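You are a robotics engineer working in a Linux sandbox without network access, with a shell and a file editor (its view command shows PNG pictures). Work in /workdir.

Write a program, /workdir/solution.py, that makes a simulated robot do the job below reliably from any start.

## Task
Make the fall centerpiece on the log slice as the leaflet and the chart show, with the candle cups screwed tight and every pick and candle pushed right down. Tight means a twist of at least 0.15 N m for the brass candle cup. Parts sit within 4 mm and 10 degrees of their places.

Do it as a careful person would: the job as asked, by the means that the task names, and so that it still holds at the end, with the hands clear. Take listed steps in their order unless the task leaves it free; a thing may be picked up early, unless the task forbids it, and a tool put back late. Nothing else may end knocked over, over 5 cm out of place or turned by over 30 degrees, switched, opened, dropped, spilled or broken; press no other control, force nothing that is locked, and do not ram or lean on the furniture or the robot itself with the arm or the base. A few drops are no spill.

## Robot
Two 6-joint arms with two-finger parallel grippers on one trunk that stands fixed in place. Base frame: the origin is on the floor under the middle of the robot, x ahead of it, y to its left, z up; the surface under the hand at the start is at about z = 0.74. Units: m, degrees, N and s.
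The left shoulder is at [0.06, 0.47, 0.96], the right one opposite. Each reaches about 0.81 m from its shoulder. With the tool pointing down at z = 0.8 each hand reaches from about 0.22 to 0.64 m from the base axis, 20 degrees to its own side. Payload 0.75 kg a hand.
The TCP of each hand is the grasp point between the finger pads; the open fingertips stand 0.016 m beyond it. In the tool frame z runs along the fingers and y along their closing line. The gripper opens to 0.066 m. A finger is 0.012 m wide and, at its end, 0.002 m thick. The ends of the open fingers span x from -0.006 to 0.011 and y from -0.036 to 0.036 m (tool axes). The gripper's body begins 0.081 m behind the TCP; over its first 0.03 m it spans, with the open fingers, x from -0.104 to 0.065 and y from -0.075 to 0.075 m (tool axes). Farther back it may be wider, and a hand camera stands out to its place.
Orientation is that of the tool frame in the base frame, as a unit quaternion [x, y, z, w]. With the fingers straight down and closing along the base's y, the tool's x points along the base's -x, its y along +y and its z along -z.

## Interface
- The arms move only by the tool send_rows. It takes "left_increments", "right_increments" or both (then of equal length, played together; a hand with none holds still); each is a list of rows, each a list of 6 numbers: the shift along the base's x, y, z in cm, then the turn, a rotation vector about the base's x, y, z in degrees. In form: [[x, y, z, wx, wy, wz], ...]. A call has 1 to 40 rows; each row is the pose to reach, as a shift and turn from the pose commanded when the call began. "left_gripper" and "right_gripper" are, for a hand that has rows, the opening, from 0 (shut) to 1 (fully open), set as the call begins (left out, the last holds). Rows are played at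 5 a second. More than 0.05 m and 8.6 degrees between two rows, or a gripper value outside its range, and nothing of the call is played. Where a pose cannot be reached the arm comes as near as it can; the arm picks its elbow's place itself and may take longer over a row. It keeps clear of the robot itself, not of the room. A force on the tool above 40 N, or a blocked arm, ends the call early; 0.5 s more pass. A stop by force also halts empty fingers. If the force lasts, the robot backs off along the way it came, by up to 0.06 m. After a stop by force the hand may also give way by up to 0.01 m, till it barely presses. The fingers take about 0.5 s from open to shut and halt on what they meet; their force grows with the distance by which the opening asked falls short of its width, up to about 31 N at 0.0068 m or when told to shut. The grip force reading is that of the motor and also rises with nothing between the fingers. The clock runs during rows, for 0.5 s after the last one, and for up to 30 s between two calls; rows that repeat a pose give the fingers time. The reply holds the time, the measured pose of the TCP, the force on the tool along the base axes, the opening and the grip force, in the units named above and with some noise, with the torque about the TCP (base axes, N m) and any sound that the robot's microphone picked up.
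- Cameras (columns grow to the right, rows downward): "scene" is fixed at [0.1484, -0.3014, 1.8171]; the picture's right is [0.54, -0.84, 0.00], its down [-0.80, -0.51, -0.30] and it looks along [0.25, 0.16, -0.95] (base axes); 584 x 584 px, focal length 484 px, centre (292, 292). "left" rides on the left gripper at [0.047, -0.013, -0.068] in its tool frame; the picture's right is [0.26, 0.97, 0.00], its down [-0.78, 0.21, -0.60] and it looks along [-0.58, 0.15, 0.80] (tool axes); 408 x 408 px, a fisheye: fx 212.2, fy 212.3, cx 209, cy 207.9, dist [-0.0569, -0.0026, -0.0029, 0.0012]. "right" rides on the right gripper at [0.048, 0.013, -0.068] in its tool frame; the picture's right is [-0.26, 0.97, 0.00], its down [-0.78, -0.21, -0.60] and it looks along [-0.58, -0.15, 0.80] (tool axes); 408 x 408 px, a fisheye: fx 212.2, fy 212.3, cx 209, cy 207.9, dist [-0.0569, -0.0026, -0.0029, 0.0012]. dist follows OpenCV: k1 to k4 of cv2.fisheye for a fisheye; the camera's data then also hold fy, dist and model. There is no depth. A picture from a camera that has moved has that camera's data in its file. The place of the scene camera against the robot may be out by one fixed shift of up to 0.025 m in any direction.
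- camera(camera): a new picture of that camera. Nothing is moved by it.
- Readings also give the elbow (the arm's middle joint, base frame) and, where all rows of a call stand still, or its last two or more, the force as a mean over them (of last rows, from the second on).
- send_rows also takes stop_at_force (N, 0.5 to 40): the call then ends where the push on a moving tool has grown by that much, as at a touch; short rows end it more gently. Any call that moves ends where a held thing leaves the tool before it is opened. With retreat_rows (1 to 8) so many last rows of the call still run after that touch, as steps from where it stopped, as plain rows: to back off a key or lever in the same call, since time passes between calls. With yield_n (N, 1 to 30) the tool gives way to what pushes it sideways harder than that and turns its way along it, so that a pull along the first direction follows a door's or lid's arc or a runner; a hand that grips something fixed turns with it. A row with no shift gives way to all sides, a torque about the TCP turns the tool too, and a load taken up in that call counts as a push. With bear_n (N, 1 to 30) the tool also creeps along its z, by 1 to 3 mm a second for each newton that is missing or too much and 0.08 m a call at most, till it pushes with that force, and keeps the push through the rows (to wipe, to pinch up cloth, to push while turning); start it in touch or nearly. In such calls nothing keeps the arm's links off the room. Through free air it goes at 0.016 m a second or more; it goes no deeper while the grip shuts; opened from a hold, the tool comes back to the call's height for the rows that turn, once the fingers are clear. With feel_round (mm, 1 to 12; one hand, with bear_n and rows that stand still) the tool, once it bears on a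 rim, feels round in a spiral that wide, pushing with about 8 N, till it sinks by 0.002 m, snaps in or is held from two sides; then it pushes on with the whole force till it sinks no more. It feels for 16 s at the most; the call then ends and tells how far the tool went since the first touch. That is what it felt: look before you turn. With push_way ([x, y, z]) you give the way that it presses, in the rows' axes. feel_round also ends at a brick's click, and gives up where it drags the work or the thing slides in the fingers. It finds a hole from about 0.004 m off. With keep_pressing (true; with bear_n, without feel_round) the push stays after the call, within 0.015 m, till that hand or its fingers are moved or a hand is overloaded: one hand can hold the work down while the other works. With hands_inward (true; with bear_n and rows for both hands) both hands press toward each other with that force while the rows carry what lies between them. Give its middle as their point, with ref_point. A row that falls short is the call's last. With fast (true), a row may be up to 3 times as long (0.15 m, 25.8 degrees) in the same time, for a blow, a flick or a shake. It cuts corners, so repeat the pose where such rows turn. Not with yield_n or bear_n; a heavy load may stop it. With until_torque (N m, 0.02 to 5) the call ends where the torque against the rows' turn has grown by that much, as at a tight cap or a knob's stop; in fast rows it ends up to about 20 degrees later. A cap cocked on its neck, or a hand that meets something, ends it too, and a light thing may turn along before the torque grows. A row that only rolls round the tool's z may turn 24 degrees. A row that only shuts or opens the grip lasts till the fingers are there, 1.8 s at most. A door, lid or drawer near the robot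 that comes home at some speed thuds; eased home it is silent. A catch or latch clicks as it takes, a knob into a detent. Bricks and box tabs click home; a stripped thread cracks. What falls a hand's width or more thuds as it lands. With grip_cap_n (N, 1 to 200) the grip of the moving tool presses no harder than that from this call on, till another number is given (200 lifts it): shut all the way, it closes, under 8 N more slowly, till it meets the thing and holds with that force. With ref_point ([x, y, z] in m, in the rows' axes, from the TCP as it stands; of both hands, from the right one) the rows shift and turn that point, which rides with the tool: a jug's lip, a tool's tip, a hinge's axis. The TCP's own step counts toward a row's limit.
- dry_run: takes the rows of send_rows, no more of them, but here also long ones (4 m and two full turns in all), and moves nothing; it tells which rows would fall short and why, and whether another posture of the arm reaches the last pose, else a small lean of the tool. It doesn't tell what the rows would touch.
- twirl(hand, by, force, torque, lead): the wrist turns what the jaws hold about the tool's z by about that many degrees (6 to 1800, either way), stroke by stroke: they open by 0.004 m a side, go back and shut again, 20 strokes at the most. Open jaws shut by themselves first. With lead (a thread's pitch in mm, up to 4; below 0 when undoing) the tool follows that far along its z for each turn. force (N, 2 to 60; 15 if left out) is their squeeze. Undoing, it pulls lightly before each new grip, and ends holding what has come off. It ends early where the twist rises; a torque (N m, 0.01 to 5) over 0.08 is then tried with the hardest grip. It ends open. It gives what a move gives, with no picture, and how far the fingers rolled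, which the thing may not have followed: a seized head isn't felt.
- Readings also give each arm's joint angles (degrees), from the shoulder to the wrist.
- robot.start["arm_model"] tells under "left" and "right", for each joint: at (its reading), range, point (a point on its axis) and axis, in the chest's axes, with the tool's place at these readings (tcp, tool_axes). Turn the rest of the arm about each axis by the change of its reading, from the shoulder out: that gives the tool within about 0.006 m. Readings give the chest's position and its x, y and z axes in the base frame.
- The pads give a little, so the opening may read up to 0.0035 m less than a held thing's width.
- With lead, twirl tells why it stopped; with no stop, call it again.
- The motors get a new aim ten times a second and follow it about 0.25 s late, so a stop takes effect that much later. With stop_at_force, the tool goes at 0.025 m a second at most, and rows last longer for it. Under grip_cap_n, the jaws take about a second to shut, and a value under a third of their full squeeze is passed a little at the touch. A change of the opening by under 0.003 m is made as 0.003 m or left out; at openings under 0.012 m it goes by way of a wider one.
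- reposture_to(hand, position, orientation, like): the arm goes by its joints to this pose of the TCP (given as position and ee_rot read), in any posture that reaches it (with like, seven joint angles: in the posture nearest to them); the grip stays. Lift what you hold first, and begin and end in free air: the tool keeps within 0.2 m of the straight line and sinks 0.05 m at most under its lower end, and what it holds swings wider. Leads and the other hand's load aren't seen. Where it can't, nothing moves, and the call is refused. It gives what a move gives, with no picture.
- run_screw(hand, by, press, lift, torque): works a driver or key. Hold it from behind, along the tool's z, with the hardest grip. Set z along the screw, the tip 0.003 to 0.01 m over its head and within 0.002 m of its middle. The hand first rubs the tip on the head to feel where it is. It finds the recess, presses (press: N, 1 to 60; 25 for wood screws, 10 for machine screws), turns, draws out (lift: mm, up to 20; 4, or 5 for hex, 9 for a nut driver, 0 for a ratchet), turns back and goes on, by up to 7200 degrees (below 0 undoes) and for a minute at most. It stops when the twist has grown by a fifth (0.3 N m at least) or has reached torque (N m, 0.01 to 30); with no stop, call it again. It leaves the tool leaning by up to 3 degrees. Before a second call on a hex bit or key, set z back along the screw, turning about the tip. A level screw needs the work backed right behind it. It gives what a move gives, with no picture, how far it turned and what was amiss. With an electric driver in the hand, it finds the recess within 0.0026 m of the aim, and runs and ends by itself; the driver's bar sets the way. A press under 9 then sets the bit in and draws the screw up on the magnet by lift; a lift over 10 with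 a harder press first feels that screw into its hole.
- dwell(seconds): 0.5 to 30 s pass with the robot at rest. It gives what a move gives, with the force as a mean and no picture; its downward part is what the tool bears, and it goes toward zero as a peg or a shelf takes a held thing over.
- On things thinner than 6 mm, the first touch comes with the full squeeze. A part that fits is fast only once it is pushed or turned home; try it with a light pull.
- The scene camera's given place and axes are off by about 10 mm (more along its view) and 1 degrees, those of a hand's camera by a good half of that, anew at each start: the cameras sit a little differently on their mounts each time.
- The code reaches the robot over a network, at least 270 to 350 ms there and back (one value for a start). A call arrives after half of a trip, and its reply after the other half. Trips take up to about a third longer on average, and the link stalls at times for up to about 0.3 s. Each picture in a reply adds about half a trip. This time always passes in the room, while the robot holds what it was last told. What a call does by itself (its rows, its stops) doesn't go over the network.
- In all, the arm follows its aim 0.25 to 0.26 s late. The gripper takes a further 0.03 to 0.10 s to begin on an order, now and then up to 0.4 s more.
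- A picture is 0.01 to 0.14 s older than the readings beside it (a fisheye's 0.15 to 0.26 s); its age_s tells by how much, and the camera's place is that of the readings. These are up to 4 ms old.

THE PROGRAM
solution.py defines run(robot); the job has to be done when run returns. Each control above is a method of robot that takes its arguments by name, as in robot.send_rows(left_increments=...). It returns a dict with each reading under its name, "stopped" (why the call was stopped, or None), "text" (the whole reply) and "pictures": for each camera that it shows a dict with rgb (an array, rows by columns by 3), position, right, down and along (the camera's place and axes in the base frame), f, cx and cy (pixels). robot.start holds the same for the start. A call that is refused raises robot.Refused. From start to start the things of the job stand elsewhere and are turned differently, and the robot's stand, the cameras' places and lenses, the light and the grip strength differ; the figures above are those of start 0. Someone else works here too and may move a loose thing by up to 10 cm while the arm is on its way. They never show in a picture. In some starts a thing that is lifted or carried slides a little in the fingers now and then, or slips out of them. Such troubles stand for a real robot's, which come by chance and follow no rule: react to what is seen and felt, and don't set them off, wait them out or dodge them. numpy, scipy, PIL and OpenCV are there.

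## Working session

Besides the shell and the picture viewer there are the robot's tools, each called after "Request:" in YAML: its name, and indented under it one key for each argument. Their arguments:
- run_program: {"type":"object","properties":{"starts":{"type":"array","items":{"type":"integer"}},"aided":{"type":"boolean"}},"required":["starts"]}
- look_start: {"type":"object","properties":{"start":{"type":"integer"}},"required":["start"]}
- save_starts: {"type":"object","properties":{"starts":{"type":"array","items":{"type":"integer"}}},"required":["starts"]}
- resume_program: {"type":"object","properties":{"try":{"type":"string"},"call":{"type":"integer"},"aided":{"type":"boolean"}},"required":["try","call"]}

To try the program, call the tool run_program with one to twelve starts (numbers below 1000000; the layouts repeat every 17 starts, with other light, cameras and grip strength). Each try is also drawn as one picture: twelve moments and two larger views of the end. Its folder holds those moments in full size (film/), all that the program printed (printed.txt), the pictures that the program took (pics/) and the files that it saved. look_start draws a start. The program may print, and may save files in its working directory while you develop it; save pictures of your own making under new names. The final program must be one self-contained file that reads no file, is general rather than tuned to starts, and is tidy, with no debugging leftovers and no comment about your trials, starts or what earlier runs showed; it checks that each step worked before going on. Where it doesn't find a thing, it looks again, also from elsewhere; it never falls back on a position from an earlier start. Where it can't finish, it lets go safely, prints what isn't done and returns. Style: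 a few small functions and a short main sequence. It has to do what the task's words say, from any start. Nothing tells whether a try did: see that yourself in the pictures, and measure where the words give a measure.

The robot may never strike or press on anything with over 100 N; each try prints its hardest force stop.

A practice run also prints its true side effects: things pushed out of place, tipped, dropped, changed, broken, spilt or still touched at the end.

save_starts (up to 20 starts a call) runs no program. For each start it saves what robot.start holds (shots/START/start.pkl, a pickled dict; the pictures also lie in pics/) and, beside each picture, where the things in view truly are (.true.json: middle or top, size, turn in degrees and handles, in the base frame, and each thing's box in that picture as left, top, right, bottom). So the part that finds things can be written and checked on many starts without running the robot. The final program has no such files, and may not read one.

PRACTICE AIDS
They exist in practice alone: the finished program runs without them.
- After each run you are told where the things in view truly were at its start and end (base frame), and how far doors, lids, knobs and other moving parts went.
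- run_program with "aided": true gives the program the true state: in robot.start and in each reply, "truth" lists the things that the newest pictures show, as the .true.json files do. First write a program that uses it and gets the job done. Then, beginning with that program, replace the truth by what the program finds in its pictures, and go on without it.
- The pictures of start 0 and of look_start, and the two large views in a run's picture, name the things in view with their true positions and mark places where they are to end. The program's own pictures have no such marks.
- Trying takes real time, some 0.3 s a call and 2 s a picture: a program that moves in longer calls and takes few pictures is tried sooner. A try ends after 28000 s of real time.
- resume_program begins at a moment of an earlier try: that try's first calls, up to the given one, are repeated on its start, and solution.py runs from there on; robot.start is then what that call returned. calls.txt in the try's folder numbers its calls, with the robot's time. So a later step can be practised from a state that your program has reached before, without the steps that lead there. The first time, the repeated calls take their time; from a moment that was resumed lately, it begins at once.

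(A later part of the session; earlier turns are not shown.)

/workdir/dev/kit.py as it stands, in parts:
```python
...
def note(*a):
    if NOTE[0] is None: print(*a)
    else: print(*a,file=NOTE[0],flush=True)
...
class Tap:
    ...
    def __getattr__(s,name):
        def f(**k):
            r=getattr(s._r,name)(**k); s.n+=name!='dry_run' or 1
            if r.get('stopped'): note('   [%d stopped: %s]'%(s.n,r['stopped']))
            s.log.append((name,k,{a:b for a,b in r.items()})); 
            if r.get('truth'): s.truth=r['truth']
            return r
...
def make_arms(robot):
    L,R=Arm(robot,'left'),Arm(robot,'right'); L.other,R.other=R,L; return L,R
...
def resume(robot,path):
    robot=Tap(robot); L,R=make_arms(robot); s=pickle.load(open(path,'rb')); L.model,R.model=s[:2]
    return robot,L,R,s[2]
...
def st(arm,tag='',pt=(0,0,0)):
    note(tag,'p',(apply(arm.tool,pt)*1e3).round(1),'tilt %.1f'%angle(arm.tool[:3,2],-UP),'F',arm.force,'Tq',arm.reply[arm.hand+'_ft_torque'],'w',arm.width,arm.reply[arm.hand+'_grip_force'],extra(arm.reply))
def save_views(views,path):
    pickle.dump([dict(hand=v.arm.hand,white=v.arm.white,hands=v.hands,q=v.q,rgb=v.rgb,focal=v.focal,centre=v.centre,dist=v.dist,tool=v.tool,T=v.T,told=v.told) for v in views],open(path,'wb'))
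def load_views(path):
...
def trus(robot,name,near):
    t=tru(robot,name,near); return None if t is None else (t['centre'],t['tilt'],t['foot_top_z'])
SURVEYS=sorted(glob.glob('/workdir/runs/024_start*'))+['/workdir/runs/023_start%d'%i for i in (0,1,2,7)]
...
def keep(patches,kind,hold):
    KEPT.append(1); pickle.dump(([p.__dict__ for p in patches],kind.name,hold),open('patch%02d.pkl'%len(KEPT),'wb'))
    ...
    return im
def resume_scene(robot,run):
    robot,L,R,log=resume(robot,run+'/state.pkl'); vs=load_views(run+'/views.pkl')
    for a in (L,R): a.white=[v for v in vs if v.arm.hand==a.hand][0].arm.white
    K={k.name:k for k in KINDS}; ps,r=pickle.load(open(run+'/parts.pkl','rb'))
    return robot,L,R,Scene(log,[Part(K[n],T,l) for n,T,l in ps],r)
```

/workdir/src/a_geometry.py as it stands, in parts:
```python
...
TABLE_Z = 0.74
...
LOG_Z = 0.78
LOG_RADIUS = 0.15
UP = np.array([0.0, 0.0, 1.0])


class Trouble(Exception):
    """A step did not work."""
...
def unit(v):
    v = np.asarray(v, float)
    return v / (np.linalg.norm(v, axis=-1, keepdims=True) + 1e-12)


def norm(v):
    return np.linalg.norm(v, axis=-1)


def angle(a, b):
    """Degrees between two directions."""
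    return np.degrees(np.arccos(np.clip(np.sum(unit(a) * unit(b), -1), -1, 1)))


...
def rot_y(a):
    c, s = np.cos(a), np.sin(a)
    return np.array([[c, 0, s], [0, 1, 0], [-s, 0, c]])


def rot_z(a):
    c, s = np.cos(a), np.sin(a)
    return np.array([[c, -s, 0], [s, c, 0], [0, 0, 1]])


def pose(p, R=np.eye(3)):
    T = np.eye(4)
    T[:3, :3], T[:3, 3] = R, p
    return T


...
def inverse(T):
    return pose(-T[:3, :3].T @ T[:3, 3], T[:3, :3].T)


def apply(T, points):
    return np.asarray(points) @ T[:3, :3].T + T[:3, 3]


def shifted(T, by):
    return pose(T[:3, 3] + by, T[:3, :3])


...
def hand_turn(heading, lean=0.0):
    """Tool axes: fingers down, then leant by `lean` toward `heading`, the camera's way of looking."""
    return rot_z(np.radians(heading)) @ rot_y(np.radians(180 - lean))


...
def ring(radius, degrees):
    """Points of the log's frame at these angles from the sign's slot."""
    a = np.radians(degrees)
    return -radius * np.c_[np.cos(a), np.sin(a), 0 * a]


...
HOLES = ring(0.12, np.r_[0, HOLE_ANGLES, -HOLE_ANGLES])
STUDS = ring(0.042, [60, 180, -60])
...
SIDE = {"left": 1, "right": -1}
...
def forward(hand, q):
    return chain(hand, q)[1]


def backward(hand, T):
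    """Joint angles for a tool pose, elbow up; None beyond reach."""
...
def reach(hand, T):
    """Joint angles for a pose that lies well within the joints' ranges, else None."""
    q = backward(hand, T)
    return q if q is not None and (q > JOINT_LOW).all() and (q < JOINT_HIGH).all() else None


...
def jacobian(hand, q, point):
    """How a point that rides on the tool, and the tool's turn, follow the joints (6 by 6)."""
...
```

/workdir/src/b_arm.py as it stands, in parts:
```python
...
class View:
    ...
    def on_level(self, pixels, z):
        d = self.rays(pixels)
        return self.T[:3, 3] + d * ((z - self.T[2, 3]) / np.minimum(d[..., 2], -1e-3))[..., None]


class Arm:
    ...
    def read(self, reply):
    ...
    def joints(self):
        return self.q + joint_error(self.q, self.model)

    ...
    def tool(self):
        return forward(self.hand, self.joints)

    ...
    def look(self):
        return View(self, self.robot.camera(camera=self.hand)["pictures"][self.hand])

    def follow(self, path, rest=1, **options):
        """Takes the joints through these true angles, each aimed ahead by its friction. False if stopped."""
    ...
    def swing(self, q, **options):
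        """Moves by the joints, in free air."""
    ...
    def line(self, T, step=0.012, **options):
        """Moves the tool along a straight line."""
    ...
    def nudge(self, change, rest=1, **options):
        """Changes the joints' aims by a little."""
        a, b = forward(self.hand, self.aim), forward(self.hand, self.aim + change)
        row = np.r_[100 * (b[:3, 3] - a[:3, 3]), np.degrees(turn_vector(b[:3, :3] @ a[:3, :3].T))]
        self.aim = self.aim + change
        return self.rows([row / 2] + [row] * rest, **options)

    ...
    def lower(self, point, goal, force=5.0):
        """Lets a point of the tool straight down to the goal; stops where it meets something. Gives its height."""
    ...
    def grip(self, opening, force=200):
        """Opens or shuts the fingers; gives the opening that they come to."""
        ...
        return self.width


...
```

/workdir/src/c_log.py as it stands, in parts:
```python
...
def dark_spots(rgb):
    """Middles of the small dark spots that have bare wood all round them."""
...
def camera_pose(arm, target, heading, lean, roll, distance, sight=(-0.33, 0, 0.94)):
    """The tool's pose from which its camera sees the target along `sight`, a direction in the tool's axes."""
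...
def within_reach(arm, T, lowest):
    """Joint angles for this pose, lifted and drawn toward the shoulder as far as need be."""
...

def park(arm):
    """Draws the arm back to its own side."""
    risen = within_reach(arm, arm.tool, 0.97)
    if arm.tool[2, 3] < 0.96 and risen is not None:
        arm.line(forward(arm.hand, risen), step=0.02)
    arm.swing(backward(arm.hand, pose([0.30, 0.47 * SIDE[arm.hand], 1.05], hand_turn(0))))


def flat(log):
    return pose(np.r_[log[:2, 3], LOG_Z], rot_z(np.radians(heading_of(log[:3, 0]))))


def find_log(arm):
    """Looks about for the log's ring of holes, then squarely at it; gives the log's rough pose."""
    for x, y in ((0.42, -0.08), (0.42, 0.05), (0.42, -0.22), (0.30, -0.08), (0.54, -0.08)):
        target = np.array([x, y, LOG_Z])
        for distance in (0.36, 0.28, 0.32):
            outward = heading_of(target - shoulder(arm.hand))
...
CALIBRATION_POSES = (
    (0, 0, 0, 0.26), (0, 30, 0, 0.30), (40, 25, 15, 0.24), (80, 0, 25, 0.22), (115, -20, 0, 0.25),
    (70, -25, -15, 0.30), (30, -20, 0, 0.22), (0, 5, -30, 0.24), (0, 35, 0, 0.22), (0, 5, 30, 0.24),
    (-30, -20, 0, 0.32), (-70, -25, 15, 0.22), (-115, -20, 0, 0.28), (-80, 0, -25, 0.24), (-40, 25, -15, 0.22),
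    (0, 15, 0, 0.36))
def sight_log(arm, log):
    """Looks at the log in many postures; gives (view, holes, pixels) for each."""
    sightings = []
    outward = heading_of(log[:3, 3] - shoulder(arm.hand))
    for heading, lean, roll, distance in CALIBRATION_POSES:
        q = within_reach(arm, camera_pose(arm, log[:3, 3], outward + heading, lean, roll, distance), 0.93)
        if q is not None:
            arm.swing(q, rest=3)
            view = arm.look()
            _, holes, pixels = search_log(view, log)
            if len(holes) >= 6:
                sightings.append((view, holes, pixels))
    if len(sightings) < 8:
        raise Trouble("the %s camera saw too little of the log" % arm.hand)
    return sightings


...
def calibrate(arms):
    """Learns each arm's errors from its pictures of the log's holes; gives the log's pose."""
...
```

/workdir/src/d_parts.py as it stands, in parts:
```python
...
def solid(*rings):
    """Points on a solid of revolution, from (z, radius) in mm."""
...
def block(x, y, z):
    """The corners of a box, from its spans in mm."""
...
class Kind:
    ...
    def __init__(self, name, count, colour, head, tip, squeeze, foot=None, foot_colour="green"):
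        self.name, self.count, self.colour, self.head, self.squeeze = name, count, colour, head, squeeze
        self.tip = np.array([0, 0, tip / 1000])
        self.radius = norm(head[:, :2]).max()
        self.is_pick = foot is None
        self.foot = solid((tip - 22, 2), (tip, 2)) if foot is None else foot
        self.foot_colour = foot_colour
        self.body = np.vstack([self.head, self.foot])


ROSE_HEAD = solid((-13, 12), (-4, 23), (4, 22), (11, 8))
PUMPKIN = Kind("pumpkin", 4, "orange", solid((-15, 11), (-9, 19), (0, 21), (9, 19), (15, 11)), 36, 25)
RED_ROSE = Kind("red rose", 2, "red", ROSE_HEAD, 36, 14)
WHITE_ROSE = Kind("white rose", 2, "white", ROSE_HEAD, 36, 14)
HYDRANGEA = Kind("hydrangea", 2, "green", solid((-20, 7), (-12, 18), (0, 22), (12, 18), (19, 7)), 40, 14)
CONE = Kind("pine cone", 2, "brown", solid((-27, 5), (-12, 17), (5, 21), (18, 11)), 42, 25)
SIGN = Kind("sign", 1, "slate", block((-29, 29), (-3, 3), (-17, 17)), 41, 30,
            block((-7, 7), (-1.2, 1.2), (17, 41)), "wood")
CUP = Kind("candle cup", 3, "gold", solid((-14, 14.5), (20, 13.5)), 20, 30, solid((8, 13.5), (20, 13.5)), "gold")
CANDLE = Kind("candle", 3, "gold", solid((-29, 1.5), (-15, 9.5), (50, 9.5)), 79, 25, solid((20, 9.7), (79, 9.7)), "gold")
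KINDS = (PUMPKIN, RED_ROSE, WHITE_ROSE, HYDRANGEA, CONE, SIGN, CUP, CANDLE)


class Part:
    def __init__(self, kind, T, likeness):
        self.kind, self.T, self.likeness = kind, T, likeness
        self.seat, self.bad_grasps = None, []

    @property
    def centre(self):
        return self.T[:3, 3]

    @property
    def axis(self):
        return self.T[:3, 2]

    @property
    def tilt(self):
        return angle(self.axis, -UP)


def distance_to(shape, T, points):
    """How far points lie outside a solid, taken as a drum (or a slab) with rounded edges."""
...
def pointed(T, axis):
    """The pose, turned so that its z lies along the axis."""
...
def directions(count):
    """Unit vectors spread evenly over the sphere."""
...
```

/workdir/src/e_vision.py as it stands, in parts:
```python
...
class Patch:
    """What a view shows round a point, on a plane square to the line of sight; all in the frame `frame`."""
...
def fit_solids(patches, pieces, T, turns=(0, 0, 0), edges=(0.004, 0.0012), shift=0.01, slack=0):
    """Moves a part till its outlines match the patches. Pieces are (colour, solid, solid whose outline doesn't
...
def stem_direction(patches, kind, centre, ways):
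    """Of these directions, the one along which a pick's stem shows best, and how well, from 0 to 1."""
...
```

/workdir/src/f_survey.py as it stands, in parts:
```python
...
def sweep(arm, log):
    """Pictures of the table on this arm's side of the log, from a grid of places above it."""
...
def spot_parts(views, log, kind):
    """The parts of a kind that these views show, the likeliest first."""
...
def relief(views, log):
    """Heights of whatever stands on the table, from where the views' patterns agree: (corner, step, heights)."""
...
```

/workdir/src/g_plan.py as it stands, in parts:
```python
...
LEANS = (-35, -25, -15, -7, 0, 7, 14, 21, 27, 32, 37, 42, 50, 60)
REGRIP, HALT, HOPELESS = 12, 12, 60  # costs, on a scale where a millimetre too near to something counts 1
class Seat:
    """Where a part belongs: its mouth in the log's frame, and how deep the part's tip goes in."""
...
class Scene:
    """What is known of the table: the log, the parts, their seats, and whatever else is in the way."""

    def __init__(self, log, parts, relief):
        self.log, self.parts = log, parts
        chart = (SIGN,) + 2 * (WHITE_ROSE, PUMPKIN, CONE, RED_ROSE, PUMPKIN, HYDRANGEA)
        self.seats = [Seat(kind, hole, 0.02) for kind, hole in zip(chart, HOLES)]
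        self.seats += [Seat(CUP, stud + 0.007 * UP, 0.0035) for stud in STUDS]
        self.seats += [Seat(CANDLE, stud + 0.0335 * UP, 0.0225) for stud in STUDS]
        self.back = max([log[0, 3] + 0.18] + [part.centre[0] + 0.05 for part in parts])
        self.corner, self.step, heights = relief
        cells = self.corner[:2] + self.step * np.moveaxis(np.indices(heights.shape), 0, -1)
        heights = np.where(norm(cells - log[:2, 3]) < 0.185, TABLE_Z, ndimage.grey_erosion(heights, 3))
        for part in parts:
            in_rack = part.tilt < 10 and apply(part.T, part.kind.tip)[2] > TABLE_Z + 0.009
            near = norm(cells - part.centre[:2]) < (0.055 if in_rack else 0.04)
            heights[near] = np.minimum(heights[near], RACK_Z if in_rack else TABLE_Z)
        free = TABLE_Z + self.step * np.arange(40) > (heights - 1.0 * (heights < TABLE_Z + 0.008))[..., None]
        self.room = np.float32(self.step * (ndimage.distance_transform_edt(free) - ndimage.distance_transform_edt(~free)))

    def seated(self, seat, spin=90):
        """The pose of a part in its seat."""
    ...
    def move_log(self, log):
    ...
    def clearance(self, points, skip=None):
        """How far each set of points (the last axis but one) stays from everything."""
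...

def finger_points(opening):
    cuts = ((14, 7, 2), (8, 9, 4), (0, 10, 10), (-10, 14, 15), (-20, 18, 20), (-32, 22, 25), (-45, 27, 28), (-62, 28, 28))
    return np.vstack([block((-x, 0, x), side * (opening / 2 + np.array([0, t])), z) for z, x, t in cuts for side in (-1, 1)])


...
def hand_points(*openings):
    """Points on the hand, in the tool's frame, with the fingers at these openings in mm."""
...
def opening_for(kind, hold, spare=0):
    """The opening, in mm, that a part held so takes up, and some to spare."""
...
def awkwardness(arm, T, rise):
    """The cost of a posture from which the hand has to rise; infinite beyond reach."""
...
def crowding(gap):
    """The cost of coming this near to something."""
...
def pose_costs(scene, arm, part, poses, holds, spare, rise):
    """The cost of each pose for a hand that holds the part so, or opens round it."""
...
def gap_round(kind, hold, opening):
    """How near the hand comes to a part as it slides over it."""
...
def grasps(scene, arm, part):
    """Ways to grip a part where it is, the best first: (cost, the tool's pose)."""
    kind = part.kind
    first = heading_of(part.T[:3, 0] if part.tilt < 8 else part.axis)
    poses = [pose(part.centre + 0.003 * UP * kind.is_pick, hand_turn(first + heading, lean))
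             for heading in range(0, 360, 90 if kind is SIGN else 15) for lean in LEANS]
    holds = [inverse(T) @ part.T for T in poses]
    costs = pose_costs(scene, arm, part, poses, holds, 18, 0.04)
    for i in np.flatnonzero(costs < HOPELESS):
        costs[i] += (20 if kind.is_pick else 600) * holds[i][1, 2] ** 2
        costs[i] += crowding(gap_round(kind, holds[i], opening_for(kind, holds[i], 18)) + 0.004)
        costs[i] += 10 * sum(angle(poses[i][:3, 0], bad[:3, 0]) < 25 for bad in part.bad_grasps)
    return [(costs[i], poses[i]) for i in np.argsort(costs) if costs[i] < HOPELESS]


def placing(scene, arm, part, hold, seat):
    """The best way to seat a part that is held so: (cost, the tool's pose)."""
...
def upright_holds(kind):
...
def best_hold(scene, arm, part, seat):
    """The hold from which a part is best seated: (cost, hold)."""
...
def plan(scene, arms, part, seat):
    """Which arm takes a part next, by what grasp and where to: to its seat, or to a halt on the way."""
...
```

View /tmp/m.png

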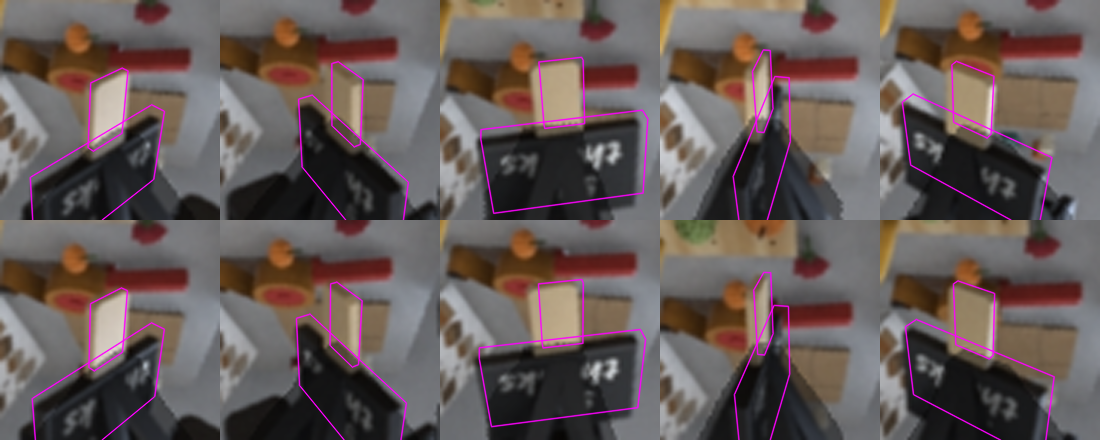

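```bash
cd /workdir; python3 - <<'E'
def sub(p,a,b):
    s=open(p).read(); assert a in s,(p,a); open(p,'w').write(s.replace(a,b))
sub('src/d_parts.py','''block((-29, 29), (-3, 3), (-17, 17)), 41, 30,
            block((-7, 7), (-1.2, 1.2), (17, 41)), "wood")''','''block((-29, 29), (-3, 3), (-19.5, 19.5)), 47.5, 30,
            block((-8, 8), (-1.3, 1.3), (19.5, 47.5)), "wood")''')
sub('src/d_parts.py','''class Part:
    def __init__(self, kind, T, likeness):
        self.kind, self.T, self.likeness = kind, T, likeness
        self.seat, self.bad_grasps = None, []
''','''class Part:
    """A part at its pose T; or in an arm's hand, at the pose `hold` in the tool's frame."""

    def __init__(self, kind, T, likeness):
        self.kind, self.T, self.likeness = kind, T, likeness
        self.seat = self.arm = self.hold = None
''')
sub('src/a_geometry.py','''UP = np.array([0.0, 0.0, 1.0])
''','''UP = np.array([0.0, 0.0, 1.0])
STATION = np.array([0.33, 0.0, 1.04])  # where the hands meet
''')
sub('src/c_log.py','''def park(arm):
    """Draws the arm back to its own side."""
    risen = within_reach(arm, arm.tool, 0.97)
    if arm.tool[2, 3] < 0.96 and risen is not None:
        arm.line(forward(arm.hand, risen), step=0.02)
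    arm.swing(backward(arm.hand, pose([0.30, 0.47 * SIDE[arm.hand], 1.05], hand_turn(0))))
''','''def park(arm):
    """Draws the arm back to its own side."""
    home = backward(arm.hand, pose([0.30, 0.47 * SIDE[arm.hand], 1.05], hand_turn(0)))
    risen = within_reach(arm, arm.tool, 0.97)
    if arm.tool[2, 3] < 0.96 and risen is not None:
        arm.line(forward(arm.hand, risen), step=0.02)
    if np.abs(home - arm.joints).max() > 0.05:
        arm.swing(home)


def at_station(arm, roll, point=np.zeros(3)):
    """The pose in which a hand points at the other, its last joint at `roll`, with a point of it at the station."""
    R = hand_turn(-90 * SIDE[arm.hand], 55)
    if roll is not None:
        R = R @ rot_z(np.radians(roll) - backward(arm.hand, pose(STATION, R))[5])
    return pose(STATION - R @ point, R)
''')
sub('src/c_log.py','''    for heading, lean, roll, distance in CALIBRATION_POSES:
        q = within_reach(arm, camera_pose(arm, log[:3, 3], outward + heading, lean, roll, distance), 0.93)
''','''    poses = [camera_pose(arm, log[:3, 3], outward + heading, *rest) for heading, *rest in CALIBRATION_POSES]
    for T in poses + [at_station(arm, roll) for roll in (165, 115, 65, -65, -115, -165)]:
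        q = within_reach(arm, T, 0.93)
''')
sub('src/g_plan.py','''        self.log, self.parts = log, parts
        chart = (SIGN,) + 2 * (WHITE_ROSE, PUMPKIN, CONE, RED_ROSE, PUMPKIN, HYDRANGEA)
        self.seats = [Seat(kind, hole, 0.02) for kind, hole in zip(chart, HOLES)]
        self.seats += [Seat(CUP, stud + 0.007 * UP, 0.0035) for stud in STUDS]
        self.seats += [Seat(CANDLE, stud + 0.0335 * UP, 0.0225) for stud in STUDS]
        self.back''','''        self.parts = parts
        log = self.log
        self.back''')
sub('src/g_plan.py','''    def __init__(self, log, parts, relief):
''','''    def __init__(self, log):
        self.log, self.parts, self.bad_grasps = log, [], []
        chart = 2 * (WHITE_ROSE, PUMPKIN, CONE, RED_ROSE, PUMPKIN, HYDRANGEA)
        seats = [Seat(SIGN, HOLES[0], 0.028)] + [Seat(kind, hole, 0.02) for kind, hole in zip(chart, HOLES[1:])]
        seats += [Seat(CUP, stud + 0.007 * UP, 0.0035) for stud in STUDS]
        seats += [Seat(CANDLE, stud + 0.0335 * UP, 0.0225) for stud in STUDS]
        self.seats = sorted(seats, key=lambda seat: (KINDS.index(seat.kind), -round(seat.mouth[0], 3), seat.mouth[1]))

    def update(self, parts, relief):
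''')
sub('src/d_parts.py','KINDS = (PUMPKIN, RED_ROSE, WHITE_ROSE, HYDRANGEA, CONE, SIGN, CUP, CANDLE)','KINDS = (CUP, SIGN, PUMPKIN, RED_ROSE, WHITE_ROSE, HYDRANGEA, CONE, CANDLE)  # in the leaflet\'s order')
sub('src/g_plan.py','''        costs[i] += 10 * sum(angle(poses[i][:3, 0], bad[:3, 0]) < 25 for bad in part.bad_grasps)
''','''        costs[i] += 10 * sum(norm(bad[:3, 3] - part.centre) < 0.02 and angle(poses[i][:3, 0], bad[:3, 0]) < 25
                             for bad in scene.bad_grasps)
''')
sub('src/g_plan.py','''def finger_points(opening):
    cuts = ((14, 7, 2), (8, 9, 4), (0, 10, 10), (-10, 14, 15), (-20, 18, 20), (-32, 22, 25), (-45, 27, 28), (-62, 28, 28))
    return np.vstack([block((-x, 0, x), side * (opening / 2 + np.array([0, t])), z) for z, x, t in cuts for side in (-1, 1)])
''','''def finger_points(opening, levels=(14, 8, 0, -10, -20, -32, -45, -62), across=3):
    """Points on the fingers, in the tool's frame; the opening and the levels along z are in mm."""
    z, half_width, thickness = (-45, -20, 0, 8, 14), (27, 18, 10, 9, 7), (28, 20, 10, 4, 2)
    return np.vstack([block(np.linspace(-1, 1, across) * np.interp(level, z, half_width),
                            side * (opening / 2 + np.linspace(0, np.interp(level, z, thickness), across - 1)), level)
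                      for level in levels for side in (-1, 1)])
''')
E
cat > src/h_handle.py <<'E'
# ------------------------------------------------- taking and holding parts

def travel(scene, arm, T, load=(), **options):
    """Goes up, over and down to a pose, or as near as it can; `load`: points of what the hand holds."""
    cloud = np.vstack([hand_points(round(1000 * arm.width)), np.reshape(load, (-1, 3))])
    top = height = max(apply(part.T, part.kind.head)[:, 2].max() for part in scene.parts) + 0.02

    def raised(T, height):
        q = within_reach(arm, T, T[2, 3] + height - apply(T, cloud)[:, 2].min())
        if q is None:
            raise Trouble("the way is out of reach")
        return q

    for _ in range(4):
        start, end = raised(arm.tool, height), raised(T, height)
        dip = top - min(apply(forward(arm.hand, q), cloud)[:, 2].min() for q in np.linspace(start, end, 12))
        if dip < 0.005:
            break
        height += dip
    moved = np.abs(start - arm.joints).max() < 0.01 or arm.line(forward(arm.hand, start), step=0.02)
    if not (moved and arm.swing(end, **options) and arm.line(forward(arm.hand, raised(T, 0)), step=0.015, rest=3)):
        raise Trouble("the arm was stopped on its way")


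def displacement(part, view):
    """How far a picture shows a part to be from where it is thought, level; None if it isn't there."""
    kind = part.kind
    hidden = solid((50, 12), (79, 12)) if kind is CANDLE else None
    T, likeness = fit_solids([Patch(view, part.centre, 0.07 if kind is CANDLE else 0.045)],
                             [(kind.colour, kind.head, hidden)], part.T)
    sight = unit(T[:3, 3] - view.T[:3, 3])
    change = T[:3, 3] - part.centre
    change -= sight * change[2] / sight[2]
    note("  there: likeness %.2f change" % likeness, (1000 * change).round(1))
    return change if likeness > 0.4 and norm(change) < 0.008 else None


def reach_for(scene, arm, part, grasp):
    """Brings the open fingers down round a part, after a last look at it; gives its pose in the tool's frame."""
    hold = inverse(grasp) @ part.T
    park(arm.other)
    travel(scene, arm, shifted(grasp, 0.075 * UP), opening=opening_for(part.kind, hold, 18) / 1000, grip_cap_n=200)
    change = displacement(part, arm.look())
    if change is None:
        raise Trouble("the %s is not where it was" % part.kind.name)
    part.T, grasp = shifted(part.T, change), shifted(grasp, change)
    arm.line(shifted(grasp, 0.04 * UP))
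    if not arm.line(shifted(grasp, 0.008 * UP), step=0.006, stop_at_force=12) or \
            arm.lower(np.zeros(3), grasp[:3, 3], force=8) > grasp[2, 3] + 0.004:
        scene.bad_grasps.append(grasp)
        st(arm, "  met")
        raise Trouble("the fingers met something beside the %s" % part.kind.name)
    return inverse(arm.tool) @ part.T


def take(scene, arm, part, grasp):
    """Grips a part and lifts it out."""
    hold = reach_for(scene, arm, part, grasp)
    st(arm, "  at part")
    arm.grip(0, part.kind.squeeze)
    st(arm, "  gripped")
    part.arm, part.hold, part.seat = arm, shifted(hold, [0, -hold[1, 3], 0]), None
    arm.line(shifted(arm.tool, 0.04 * UP), step=0.005)
    st(arm, "  lifted")
    note("  pre", (1e3 * hold[:3, 3]).round(1), hold[:3, 2].round(3))
    if not holding(arm, part.kind):
        scene.bad_grasps.append(grasp)
    check_held(part)


def holding(arm, kind):
    return arm.width > (0.002 if kind is SIGN else 0.008)


def check_held(part):
    if not holding(part.arm, part.kind):
        part.arm = None
        raise Trouble("the %s is not in the fingers" % part.kind.name)


def measure(scene, part):
    """Shows a held part to the other hand's camera from all round, to learn just how it is held."""
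    arm, watcher, kind = part.arm, part.arm.other, part.kind
    foot = apply(part.hold, kind.tip - [0, 0, 0.01])
    places = [at_station(arm, roll * np.sign(arm.joints[5]), foot) for roll in (140, 70, 0, -70, -140)]
    travel(scene, arm, places[0], apply(part.hold, kind.body))
    check_held(part)
    watcher.swing(backward(watcher.hand, at_station(watcher, None, [0.02, 0, 0.075])), opening=0.066, grip_cap_n=200)
    patches = []
    for T in places:
        arm.swing(backward(arm.hand, T), rest=3)
        check_held(part)
        patches.append(Patch(watcher.look(), foot, 0.055 if kind is CANDLE else 0.036, arm.tool, 72))
    keep(patches, kind, part.hold)
    part.hold = fit_hold(patches, kind, part.hold)


def fit_hold(patches, kind, hold):
    hidden, turns = None, (5, 5, 0)
    if kind.is_pick:
        ways = directions(3000)
        way, _ = stem_direction(patches, kind, hold[:3, 3], ways[angle(ways, hold[:3, 2]) < 60])
        hold, turns = pointed(hold, way), (15, 15, 0)
        hidden = np.vstack([1.1 * kind.head, solid((1000 * kind.tip[2] - 19, 9))])
    if kind is CANDLE:
        hidden = solid((0, 13), (25, 13))
    shape = kind.body if kind is CUP else kind.foot
    hold, likeness = fit_solids(patches, [(kind.foot_colour, shape, hidden)], hold, turns, (0.003, 0.0015, 0.0008),
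                                shift=0.005, slack=0.002)
    note("  hold: likeness %.2f centre" % likeness, (1000 * hold[:3, 3]).round(1), "tip", (1000 * apply(hold, kind.tip)).round(1), "axis", hold[:3, 2].round(3))
    if likeness < 0.4:
        raise Trouble("the %s could not be made out in the hand" % kind.name)
    return hold


def let_go(part):
    arm, part.arm = part.arm, None
    arm.grip(opening_for(part.kind, part.hold, 8) / 1000)
    arm.line(shifted(arm.tool, 0.04 * UP), step=0.006)


def set_down(scene, part):
    """Lays a held part on a free spot of the table."""
    arm, body = part.arm, apply(part.hold, part.kind.body)
    park(arm.other)
    poses = [pose([x, y * SIDE[arm.hand], TABLE_Z + max(body[:, 2].max(), 0.02)], hand_turn(heading))
             for x in np.arange(0.26, 0.55, 0.03) for y in np.arange(0.1, 0.7, 0.03) for heading in (0, 90)]
    poses = [T for T in poses if awkwardness(arm, T, 0.06) < 3]
    round_it = solid((0, 40), (0, 60), (0, 0)) + 0.04 * UP
    T = poses[scene.clearance(np.array([np.r_[T[:2, 3], TABLE_Z] + round_it for T in poses]), part).argmax()]
    travel(scene, arm, shifted(T, 0.025 * UP), body)
    arm.lower(np.zeros(3), T[:3, 3] - 0.01 * UP, force=4)
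    let_go(part)
E
cat > src/i_regrip.py <<'E'
# ------------------------------------------- turning a part, from hand to hand

def stem_holds(kind):
    """Holds on the end of a part's stem, from below and aslant."""
    turns = [rot_z(np.radians(spin)) @ rot_y(np.radians(180 - slant))
             for spin in range(0, 360, 180 if kind is SIGN else 20) for slant in (-80, -65, -50, -35, 35, 50, 65, 80)]
    return [inverse(pose(kind.tip - [0, 0, 0.007 + kind.foot[:, 1].max() / 2] - 0.009 * R[:, 2], R)) for R in turns]


def backed(T, by):
    return T @ pose([0, 0, -by])


def gap_between(hold, opening, other_hold, other_opening):
    """How near two hands come to each other on one part."""
    relative = hold @ inverse(other_hold)
    fingers = [finger_points(width, range(14, -30, -4), 5) for width in (opening, other_opening)]
    bodies = [hand_points(width) for width in (opening, other_opening)]
    rear = bodies[0][:, 2] < -0.04
    return min(cdist(fingers[0], apply(relative, fingers[1])).min(),
               cdist(bodies[0][rear], apply(relative, bodies[1])).min() - 0.02)


def meetings(kind, giver, hold, opening, wanted, taker_opening):
    """Ways to pass a part to the other hand in one of the wanted holds, the best first:
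    (cost, the giver's pose, the taker's hold)."""
    options, over = [], np.array([0, -SIDE[giver.hand], 0])
    for other in wanted:
        a, b = hold[2, :3], other[2, :3]
        if not 100 < angle(a, b) < 155:
            continue
        R = np.c_[over, -UP, np.cross(over, -UP)] @ np.array([unit(a - b), unit(a + b), unit(np.cross(a, b))])
        for yaw in (0, 0.3, -0.3):
            T = pose(STATION - 0.05 * UP, rot_z(yaw) @ R)
            if all(reach(arm.hand, backed(T @ inverse(h), by)) is not None
                   for arm, h in ((giver, hold), (giver.other, other)) for by in (0, 0.09)):
                cost = crowding(gap_between(hold, opening, other, taker_opening)) + 0.05 * abs(angle(a, b) - 115)
                cost += crowding(gap_round(kind, other, taker_opening) + 0.006)
                options.append((cost, T @ inverse(hold), other))
                break
    return sorted(options, key=lambda option: option[0])


def linked(arm, other):
    """Whether both hands hold one thing: the other hand then follows a small tug."""
    before, change = other.tool, np.linalg.solve(jacobian(arm.hand, arm.joints, arm.tool[:3, 3]),
                                                 np.r_[0.006 * unit(-arm.tool[:3, 2] * [1, 1, 0]), 0, 0, 0])
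    arm.nudge(change, rest=3)
    followed = norm(other.tool[:3, 3] - before[:3, 3])
    st(arm, "  tug %.2f" % (1000 * followed))
    st(other, "      ")
    arm.nudge(-change, rest=2)
    return followed > 0.0005


def hand_over(part, place, wanted, opening, squeeze):
    """The other hand takes the part in the wanted hold, and the first lets go and draws back."""
    giver, taker = part.arm, part.arm.other
    taker.line(backed(taker.tool, 0.05))
    giver.swing(backward(giver.hand, place), rest=3)
    grasp = giver.tool @ part.hold @ inverse(wanted)
    arrived = taker.swing(backward(taker.hand, backed(grasp, 0.09)), opening=opening / 1000, grip_cap_n=200) and \
        taker.line(backed(grasp, 0.025), step=0.008) and taker.line(grasp, step=0.003, rest=2) and taker.line(grasp, rest=2)
    st(taker, "  taker off %s" % (1000 * (inverse(grasp) @ taker.tool)[:3, 3]).round(1))
    if arrived:
        taker.grip(0, squeeze)
    st(taker, "  taker shut")
    if not (arrived and linked(taker, giver)):
        taker.grip(opening / 1000)
        taker.line(backed(taker.tool, 0.08))
        raise Trouble("the %s could not be passed from hand to hand" % part.kind.name)
    hold = inverse(taker.tool) @ giver.tool @ part.hold
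    giver.grip(min(giver.width + 0.018, 0.066))
    part.arm, part.hold = taker, hold
    giver.line(backed(giver.tool, 0.08), step=0.006)


def regrip(part, hold):
    """Changes the hold on a part: the other hand has it by the stem meanwhile."""
    arm, kind = part.arm, part.kind
    narrow = round(2000 * kind.foot[:, 1].max()) + 14
    before, after = opening_for(kind, part.hold, 14), opening_for(kind, hold, 18)
    wanted = [hold @ pose([0, 0, 0], rot_z(spin)) for spin in np.radians([0] if kind is SIGN else range(0, 360, 20))]
    options = [(first[0] + second[0], first, second)
               for first in meetings(kind, arm, part.hold, before, stem_holds(kind), narrow)[:8]
               for second in meetings(kind, arm.other, first[2], narrow, wanted, after)[:1]]
    if not options:
        raise Trouble("the %s can't be turned in the hands" % kind.name)
    _, first, second = min(options, key=lambda option: option[0])
    note("  regrip", first[0], second[0])
    hand_over(part, *first[1:], narrow, 30)
    hand_over(part, *second[1:], after, kind.squeeze)
E
git mv 2>/dev/null; mv src/i_insert.py src/j_insert.py
cat > src/j_insert.py <<'E'
# ------------------------------------------------------------- seating parts

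POKES = np.vstack([np.zeros(3), ring(0.002, [0, 180, 60, 240, 120, 300])])


def sight_holes(scene, view, point):
    """Corrects the log's pose by the holes in a picture, chiefly by those near a point."""
    spots = apply(inverse(scene.log), view.on_level(dark_spots(view.rgb), LOG_Z))
    gaps = cdist(HOLES, spots) if len(spots) else np.ones((len(HOLES), 1))
    seen = gaps.min(1) < 0.01
    if not seen.any():
        return False
    holes, spots = HOLES[seen], spots[gaps.argmin(1)[seen]]
    trust = 1 / (0.0003 + 0.01 * norm(holes - point))[:, None]
    x = least_squares(lambda x: np.r_[(trust * (holes @ rot_z(x[2]).T + np.r_[x[:2], 0] - spots)).ravel(), x * [100, 100, 30]],
                      np.zeros(3), loss="soft_l1").x
    note("  holes", np.flatnonzero(seen), (1000 * x).round(1))
    scene.move_log(scene.log @ pose(np.r_[x[:2], 0], rot_z(x[2])))
    return True


def sight_seat(scene, part, seat):
    """Corrects the log's pose by a look at the seat from the hand that holds the part."""
    view = part.arm.look()
    if seat.kind is not CANDLE:
        return sight_holes(scene, view, seat.mouth)
    cup = scene.log @ pose(seat.mouth * [1, 1, 0] + CUP.tip[2] * UP, hand_turn(0))
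    candle = apply(inverse(cup) @ part.arm.tool @ part.hold, 1.1 * CANDLE.body)
    T, likeness = fit_solids([Patch(view, cup[:3, 3], 0.035, count=64)], [("gold", CUP.head, candle)], cup,
                             shift=(0.005, 0.005, 0), edges=(0.003, 0.001))
    note("  cup", likeness, 1000 * (T - cup)[:3, 3])
    if likeness > 0.4:
        scene.move_log(shifted(scene.log, T[:3, 3] - cup[:3, 3]))
    return likeness > 0.4


def enter(arm, tip, mouth, depth):
    """Lets the tip down into a mouth, feeling round for it if it misses."""
    for offset in POKES:
        low = arm.lower(tip, mouth + offset - depth * UP)
        st(arm, "  poke %s" % (1000 * (apply(arm.tool, tip) - mouth)).round(1))
        if low < mouth[2] - 0.7 * depth:
            return True
        arm.line(shifted(arm.tool, (mouth[2] + 0.009 - low) * UP), step=0.004)
    return False


def insert(scene, part, seat):
    """Puts a held part into its seat and pushes it right down. False if it didn't go in; it is then lifted clear."""
    arm, kind, tip = part.arm, part.kind, apply(part.hold, part.kind.tip)
    in_log = inverse(scene.log) @ placing(scene, arm, part, part.hold, seat)[1]
    T = scene.log @ in_log
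    aside = 0.022 * unit(T[:3, 0] * [1, 1, 0]) * (part.hold[0, 2] < 0.3)
    park(arm.other)
    travel(scene, arm, shifted(T, (seat.depth + 0.04) * UP - aside), apply(part.hold, kind.body))
    check_held(part)
    if not sight_seat(scene, part, seat):
        raise Trouble("the place for the %s is not to be seen" % kind.name)
    T, mouth = scene.log @ in_log, apply(scene.log, seat.mouth)
    arm.line(shifted(T, (seat.depth + 0.02) * UP))
    arm.line(shifted(T, (seat.depth + 0.012) * UP), step=0.005)
    if enter(arm, tip, mouth, min(seat.depth, 0.011)):
        low = arm.lower(tip, np.r_[apply(arm.tool, tip)[:2], mouth[2] - seat.depth - 0.008], force=kind.push)
        st(arm, "  pushed %s" % (1000 * (apply(arm.tool, tip) - mouth)).round(1))
        check_held(part)
        if low < mouth[2] - seat.depth + 0.005:
            return True
    arm.line(shifted(T, (seat.depth + 0.025) * UP), step=0.005)
    return False


def move(scene, part, arm, grasp, seat):
    """Takes a part, learns how it is held, turns it in the hands if need be, and leaves it in a seat."""
    take(scene, arm, part, grasp)
    for _ in range(5):
        measure(scene, part)
        least, better = best_hold(scene, arm, part, seat)
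        if placing(scene, arm, part, part.hold, seat)[0] > least + REGRIP:
            regrip(part, better)
        elif insert(scene, part, seat):
            part.T, part.seat = scene.seated(seat), seat
            let_go(part)
            if displacement(part, arm.look()) is None:
                part.seat = None
                raise Trouble("the %s did not stay in its place" % part.kind.name)
            return
    raise Trouble("the %s does not go into its place" % part.kind.name)


# ------------------------------------------------------------- screwing cups

TIGHT = 0.24  # N m as the wrist reads it, which leaves a margin over its own friction


def best_stroke(scene, arms, cup):
    """The arm, and the poses in which it turns a cup clockwise, as far as it can in one grip."""
    options = []
    for arm in arms:
        for lean in LEANS[2:-3]:
            poses = [pose(cup.centre, hand_turn(heading, lean)) for heading in range(360, -360, -8)]
            costs = pose_costs(scene, arm, cup, poses, [inverse(T) @ cup.T for T in poses], 14, 0.03)
            first = 0
            for i, T in enumerate(poses):
                if costs[i] > 10:
                    first = i + 1
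                elif i > first and np.abs(backward(arm.hand, T) - backward(arm.hand, poses[i - 1])).max() > 0.3:
                    first = i
                elif 4 < i - first < 36:
                    options.append((costs[first:i + 1].max() + 40 / (i - first), arm, poses[first:i + 1]))
    if not options:
        raise Trouble("no hand can turn the candle cup")
    return min(options, key=lambda option: option[0])[1:]


def twist(arm):
    """The torque that the hand puts on what it holds, clockwise as seen from the wrist."""
    return -np.dot(arm.reply[arm.hand + "_ft_torque"], arm.tool[:3, 2])


def screw(scene, arms, cup):
    """Turns a cup down its stud stroke by stroke, till it is tight."""
    arm, poses = best_stroke(scene, arms, cup)
    stroke = [inverse(cup.T) @ T for T in poses]
    note("  screw", arm.hand, len(poses), angle(poses[0][:3, 2], -UP))
    reach_for(scene, arm, cup, poses[0])
    turned = 0
    while turned < 6 * 360:
        arm.grip(0, CUP.squeeze)
        start = arm.tool
        st(arm, "  grip")
        if not holding(arm, CUP):
            break
        path = [backward(arm.hand, shifted(cup.T @ T, -UP * min(turned + 8 * i, 1260) / 360000)) for i, T in enumerate(stroke)]
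        free = arm.follow(path[1:], until_torque=0.14)
        st(arm, "  stroke %d twist %.2f" % (turned, twist(arm)))
        if not free or twist(arm) > 0.12:
            for _ in range(20):
                if twist(arm) > TIGHT:
                    arm.grip(0.04)
                    arm.line(shifted(arm.tool, 0.04 * UP), step=0.006)
                    cup.T = shifted(cup.T, UP * (LOG_Z + CUP.tip[2] - cup.centre[2]))
                    return
                arm.nudge(np.radians([0, 0, 0, 0, 0, 2.5]), rest=3)
                st(arm, "  tighten %.2f" % twist(arm))
        turned += 8 * len(stroke) - 8
        arm.grip(0.042)
        arm.follow(path[::-3][1:-1] + path[:1], rest=2)
    cup.seat = None
    raise Trouble("the candle cup does not get tight")
E
cat > src/k_main.py <<'E'
# ------------------------------------------------------------ the whole job

def survey(scene, arms):
    """Looks over the whole table: finds the parts that are not yet in their seats, and what is in the way."""
    views = []
    for arm in arms:
        park(arm)
        park(arm.other)
        views += sweep(arm, scene.log)
    parts = [part for part in scene.parts if part.seat]
    found = [part for kind in KINDS for part in spot_parts(views, scene.log, kind)]
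    for part in sorted(found, key=lambda part: -part.likeness):
        if sum(p.kind is part.kind for p in parts) < part.kind.count and not any(overlap(part, p) for p in parts):
            parts.append(part)
    scene.update(parts, relief(views, scene.log))
    saved(scene, arms, views)


def overlap(a, b):
    return min(distance_to(shape, b.T, a.centre) for shape in (b.kind.head, b.kind.foot)) < 0.006


def part_for(scene, seat):
    """The part for a seat: what is left of a kind is shared out from right to left."""
    seats = [s for s in scene.seats if s.kind is seat.kind and all(part.seat is not s for part in scene.parts)]
    parts = [part for part in scene.parts if part.kind is seat.kind and part.seat not in scene.seats]
    if not parts:
        raise Trouble("a %s is not to be seen" % seat.kind.name)
    rank = sum(s.mouth[1] < seat.mouth[1] for s in seats)
    return sorted(parts, key=lambda part: part.centre[1])[min(rank, len(parts) - 1)]


def free_hands(scene, arms):
    """Lays down whatever is held and draws both arms back."""
    for part in scene.parts:
        if part.arm:
            set_down(scene, part)
    for arm in arms:
        if arm.tool[2, 3] < 0.9:
            arm.grip(arm.width + 0.008)
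        park(arm)


def fill(scene, arms, seat):
    """Gets a part into this seat; after any trouble it looks the table over and begins again."""
    for _ in range(4):
        try:
            part = part_for(scene, seat)
            while part.seat is not seat:
                move(scene, part, *plan(scene, arms, part, seat))
            if part.kind is CUP:
                screw(scene, arms, part)
            done(scene, arms, part)
            return
        except Trouble as trouble:
            print("Looking again, as %s." % trouble)
            note("TROUBLE", trouble)
            free_hands(scene, arms)
            survey(scene, arms)
    raise Trouble("a %s could not be put in its place" % seat.kind.name)


def run(robot):
    arms = right, left = Arm(robot, "right"), Arm(robot, "left")
    right.other, left.other = left, right
    scene = Scene(calibrate(arms))
    survey(scene, arms)
    for seat in scene.seats:
        fill(scene, arms, seat)
    free_hands(scene, arms)
E
python3 - <<'E'
def sub(p,a,b):
    s=open(p).read(); assert a in s,(p,a); open(p,'w').write(s.replace(a,b))
sub('/workdir/src/d_parts.py','''        self.body = np.vstack([self.head, self.foot])
''','''        self.body = np.vstack([self.head, self.foot])
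        self.push = {"candle": 16, "candle cup": 4}.get(name, 9)
''')
s=open('/workdir/dev/kit.py').read()
s=s[:s.index('def resume_scene')]+'''def resume_scene(robot,run):
    robot,L,R,log=resume(robot,run+'/state.pkl'); vs=load_views(run+'/views.pkl')
    for a in (L,R): a.white=[v for v in vs if v.arm.hand==a.hand][0].arm.white
    return robot,L,R,old_scene(run)
def old_scene(run):
    K={k.name:k for k in KINDS}; ps,r=pickle.load(open(run+'/parts.pkl','rb'))
    sc=Scene(pickle.load(open(run+'/state.pkl','rb'))[2]); sc.update([Part(K[n],T,l) for n,T,l in ps],r); return sc
RELIEF=[None]
def snapshot(scene,arms):
    n=arms[0].robot.n+OFFSET[0]
    seat=lambda s: None if s is None else scene.seats.index(s) if s in scene.seats else (s.mouth,s.depth)
    pickle.dump(dict(arms=[(a.model,a.white,a.aim) for a in arms],log=scene.log,bad=scene.bad_grasps,room=(scene.corner,scene.step,scene.room.astype(np.float16),scene.back),
        parts=[(p.kind.name,p.T,p.likeness,seat(p.seat)) for p in scene.parts]),open('snap%04d.pkl'%n,'wb'))
    note('SNAP',n,'t=%.0f cpu=%.0f'%(arms[0].reply['time_s'],time.process_time()))
OFFSET=[0]
def restore(robot,path):
    d=pickle.load(open(path,'rb')); OFFSET[0]=int(path[-8:-4]); L,R=make_arms(robot); K={k.name:k for k in KINDS}
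    for a,(m,w,aim) in zip((R,L),d['arms']): a.model,a.white,a.aim=m,w,aim
    sc=Scene(d['log']); sc.bad_grasps=d['bad']; sc.corner,sc.step,room,sc.back=d['room']; sc.room=room.astype(np.float32)
    for n,T,l,s in d['parts']:
        p=Part(K[n],T,l); p.seat=None if s is None else sc.seats[s] if isinstance(s,int) else Seat(K[n],*s); sc.parts.append(p)
    return sc,(R,L)
def saved(scene,arms,views):
    save_views(views,'views%04d.pkl'%(arms[0].robot.n+OFFSET[0]))
    note('survey',' '.join('%s%s:%d(%d,%d,%d)t%d'%(p.kind.name[:3],'*'*bool(p.seat),100*p.likeness,*(1000*p.centre),p.tilt) for p in scene.parts)); snapshot(scene,arms)
def done(scene,arms,part):
    r=arms[0].robot
    note('  DONE',part.kind.name,(1000*part.centre).round(),trus(r,part.kind.name.split()[-1],part.centre) if r.truth else ''); snapshot(scene,arms)
'''
s=s.replace("s.log.append((name,k,{a:b for a,b in r.items()})); ","s.log.append((name,k,{a:b for a,b in r.items() if a!='pictures'}))")
open('/workdir/dev/kit.py','w').write(s)
E
cat > /tmp/t7.py <<'E'
import sys,types; sys.path.insert(0,'/workdir/dev')
from kit import *
import kit
R,L=[type('A',(),dict(hand=h))() for h in ('right','left')]; R.other,L.other=L,R
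kit.hand_over=lambda *a:None
rng=np.random.default_rng(0)
for k in (PUMPKIN,RED_ROSE,CONE,HYDRANGEA,CANDLE):
  for a in (45,64,90,125):
    for arm in (R,L):
        p=Part(k,np.eye(4),1); p.arm=arm; p.hold=pose([0,0,0.003],rot_z(rng.uniform(-.3,.3)+np.pi*rng.integers(2))@rot_y(np.radians(a))); t=time.time()
        print(k.name,a,arm.hand,end='')
        try: regrip(p,upright_holds(k)[rng.integers(3,12)])
        except Trouble as e: print(e)
print(time.time()-t)
for arm in (R,L):
  for a in (-25,0,25):
    for w in (0,8,14,20):
        p=Part(SIGN,np.eye(4),1); p.arm=arm; p.hold=pose([0,0,0.0],rot_y(np.radians(a))@rot_z(np.pi/2))
        try: regrip(p,upright_holds(SIGN)[w])
        except Trouble as e: print(arm.hand,a,w,e)
sc=old_scene(SURVEYS[5])
for s in sc.seats[:3]:
    t=time.time(); c=Part(CUP,sc.seated(s),1); arm,ps=best_stroke(sc,(R,L),c); print(arm.hand,len(ps),angle(ps[0][:3,2],-UP),time.time()-t)
E
python3 /tmp/t7.py
```

```text
pumpkin 45 right  regrip 12.698315261736298 1.149999999993638
pumpkin 45 left  regrip 12.698315261736298 1.149999999993638
pumpkin 64 right  regrip 12.6367127634972 0.018206843161524943
pumpkin 64 left  regrip 12.6367127634972 0.04270530761877396
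pumpkin 90 right  regrip 12.60720892791898 0.018206843161524235
pumpkin 90 left  regrip 12.60720892791898 1.149999999993638
pumpkin 125 right  regrip 15.032210740633419 0.05088175902582251
pumpkin 125 left  regrip 16.439869317133354 2.6716406864579767e-12
red rose 45 right  regrip 4.255134158127156 0.4499999999961361
red rose 45 left  regrip 4.255134158127156 0.7999999999950206
red rose 64 right  regrip 4.193531659888059 1.499999999991816
red rose 64 left  regrip 4.193531659888059 0.1499999999969539
red rose 90 right  regrip 4.164027824309841 0.7999999999950191
red rose 90 left  regrip 4.16402782430984 0.018206843161524235
red rose 125 right  regrip 5.392480094476012 0.08078492602355497
red rose 125 left  regrip 5.41499978229416 0.08121427510832505
pine cone 45 right  regrip 4.868152107519742 0.04270530761877467
pine cone 45 left  regrip 4.868152107519742 1.149999999993638
pine cone 64 right  regrip 4.806549609280643 0.018206843161524943
pine cone 64 left  regrip 4.806549609280643 0.7999999999950191
pine cone 90 right  regrip 4.777045773702425 1.149999999993638
pine cone 90 left  regrip 4.777045773702425 0.7999999999950191
pine cone 125 right  regrip 8.1700091077171 0.7167083739219934
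pine cone 125 left  regrip 8.809889058682977 0.08078492602355497
hydrangea 45 right  regrip 12.348476397591282 0.10297378322024145
hydrangea 45 left  regrip 12.348476397591282 1.149999999993638
hydrangea 64 right  regrip 12.286873899352186 1.149999999993638
hydrangea 64 left  regrip 12.286873899352186 1.499999999991816
hydrangea 90 right  regrip 12.257370063773966 0.10297378322024145
hydrangea 90 left  regrip 12.257370063773966 1.149999999993638
hydrangea 125 right  regrip 16.59113482843506 2.6716406864579767e-12
hydrangea 125 left  regrip 16.796774597224378 0.08078492602355497
candle 45 right  regrip 0.039382024163008116 0.06093481312477422
candle 45 left  regrip 0.039382024163008116 0.010248062162217764
candle 64 right  regrip 0.06690398945382654 0.3999999999962789
candle 64 left  regrip 0.08273638398577461 0.018206843161524943
candle 90 right  regrip 0.05323254840755496 0.018206843161524235
candle 90 left  regrip 0.09731076312847123 0.08121427510832505
candle 125 right  regrip 6.1060222568058995 0.10639589992573875
candle 125 left  regrip 7.500406171159581 0.03121964539907083
0.3806331157684326
  regrip 0.12394939409682593 1.7499999999900753
  regrip 0.12394939409682593 2.6716406864579767e-12
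  regrip 0.5315521193360461 0.30000000000197247
  regrip 1.1468296783583014 0.35000000000186166
  regrip 2.6716406864579767e-12 1.7499999999900753
  regrip 2.6716406864579767e-12 2.6716406864579767e-12
  regrip 0.7499999999951925 0.30000000000197247
  regrip 1.499999999991816 0.35000000000186166
  regrip 0.12394939409682665 1.7499999999900753
  regrip 0.12394939409682593 2.6716406864579767e-12
  regrip 0.5315521193360461 0.30000000000197247
  regrip 0.12394939409682593 1.849999999989224
  regrip 1.1468296783583014 0.2500000000020847
  regrip 0.12394939409682593 2.6716406864579767e-12
  regrip 0.12394939409682593 1.0499999999940657
  regrip 0.12394939409682593 1.849999999989224
  regrip 1.499999999991816 0.2500000000020847
  regrip 2.6716406864579767e-12 2.6716406864579767e-12
  regrip 2.6716406864579767e-12 1.0499999999940657
  regrip 2.6716406864579767e-12 1.849999999989224
  regrip 0.12394939409682665 1.7499999999900753
  regrip 0.12394939409682593 2.6716406864579767e-12
  regrip 0.5315521193360461 0.30000000000197247
  regrip 0.12394939409682593 1.849999999989224
right 12 27.000000000224922 0.09710264205932617
right 36 0.00011459665254114654 0.24408698081970215
left 17 14.000000000459622 0.17352867126464844
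```

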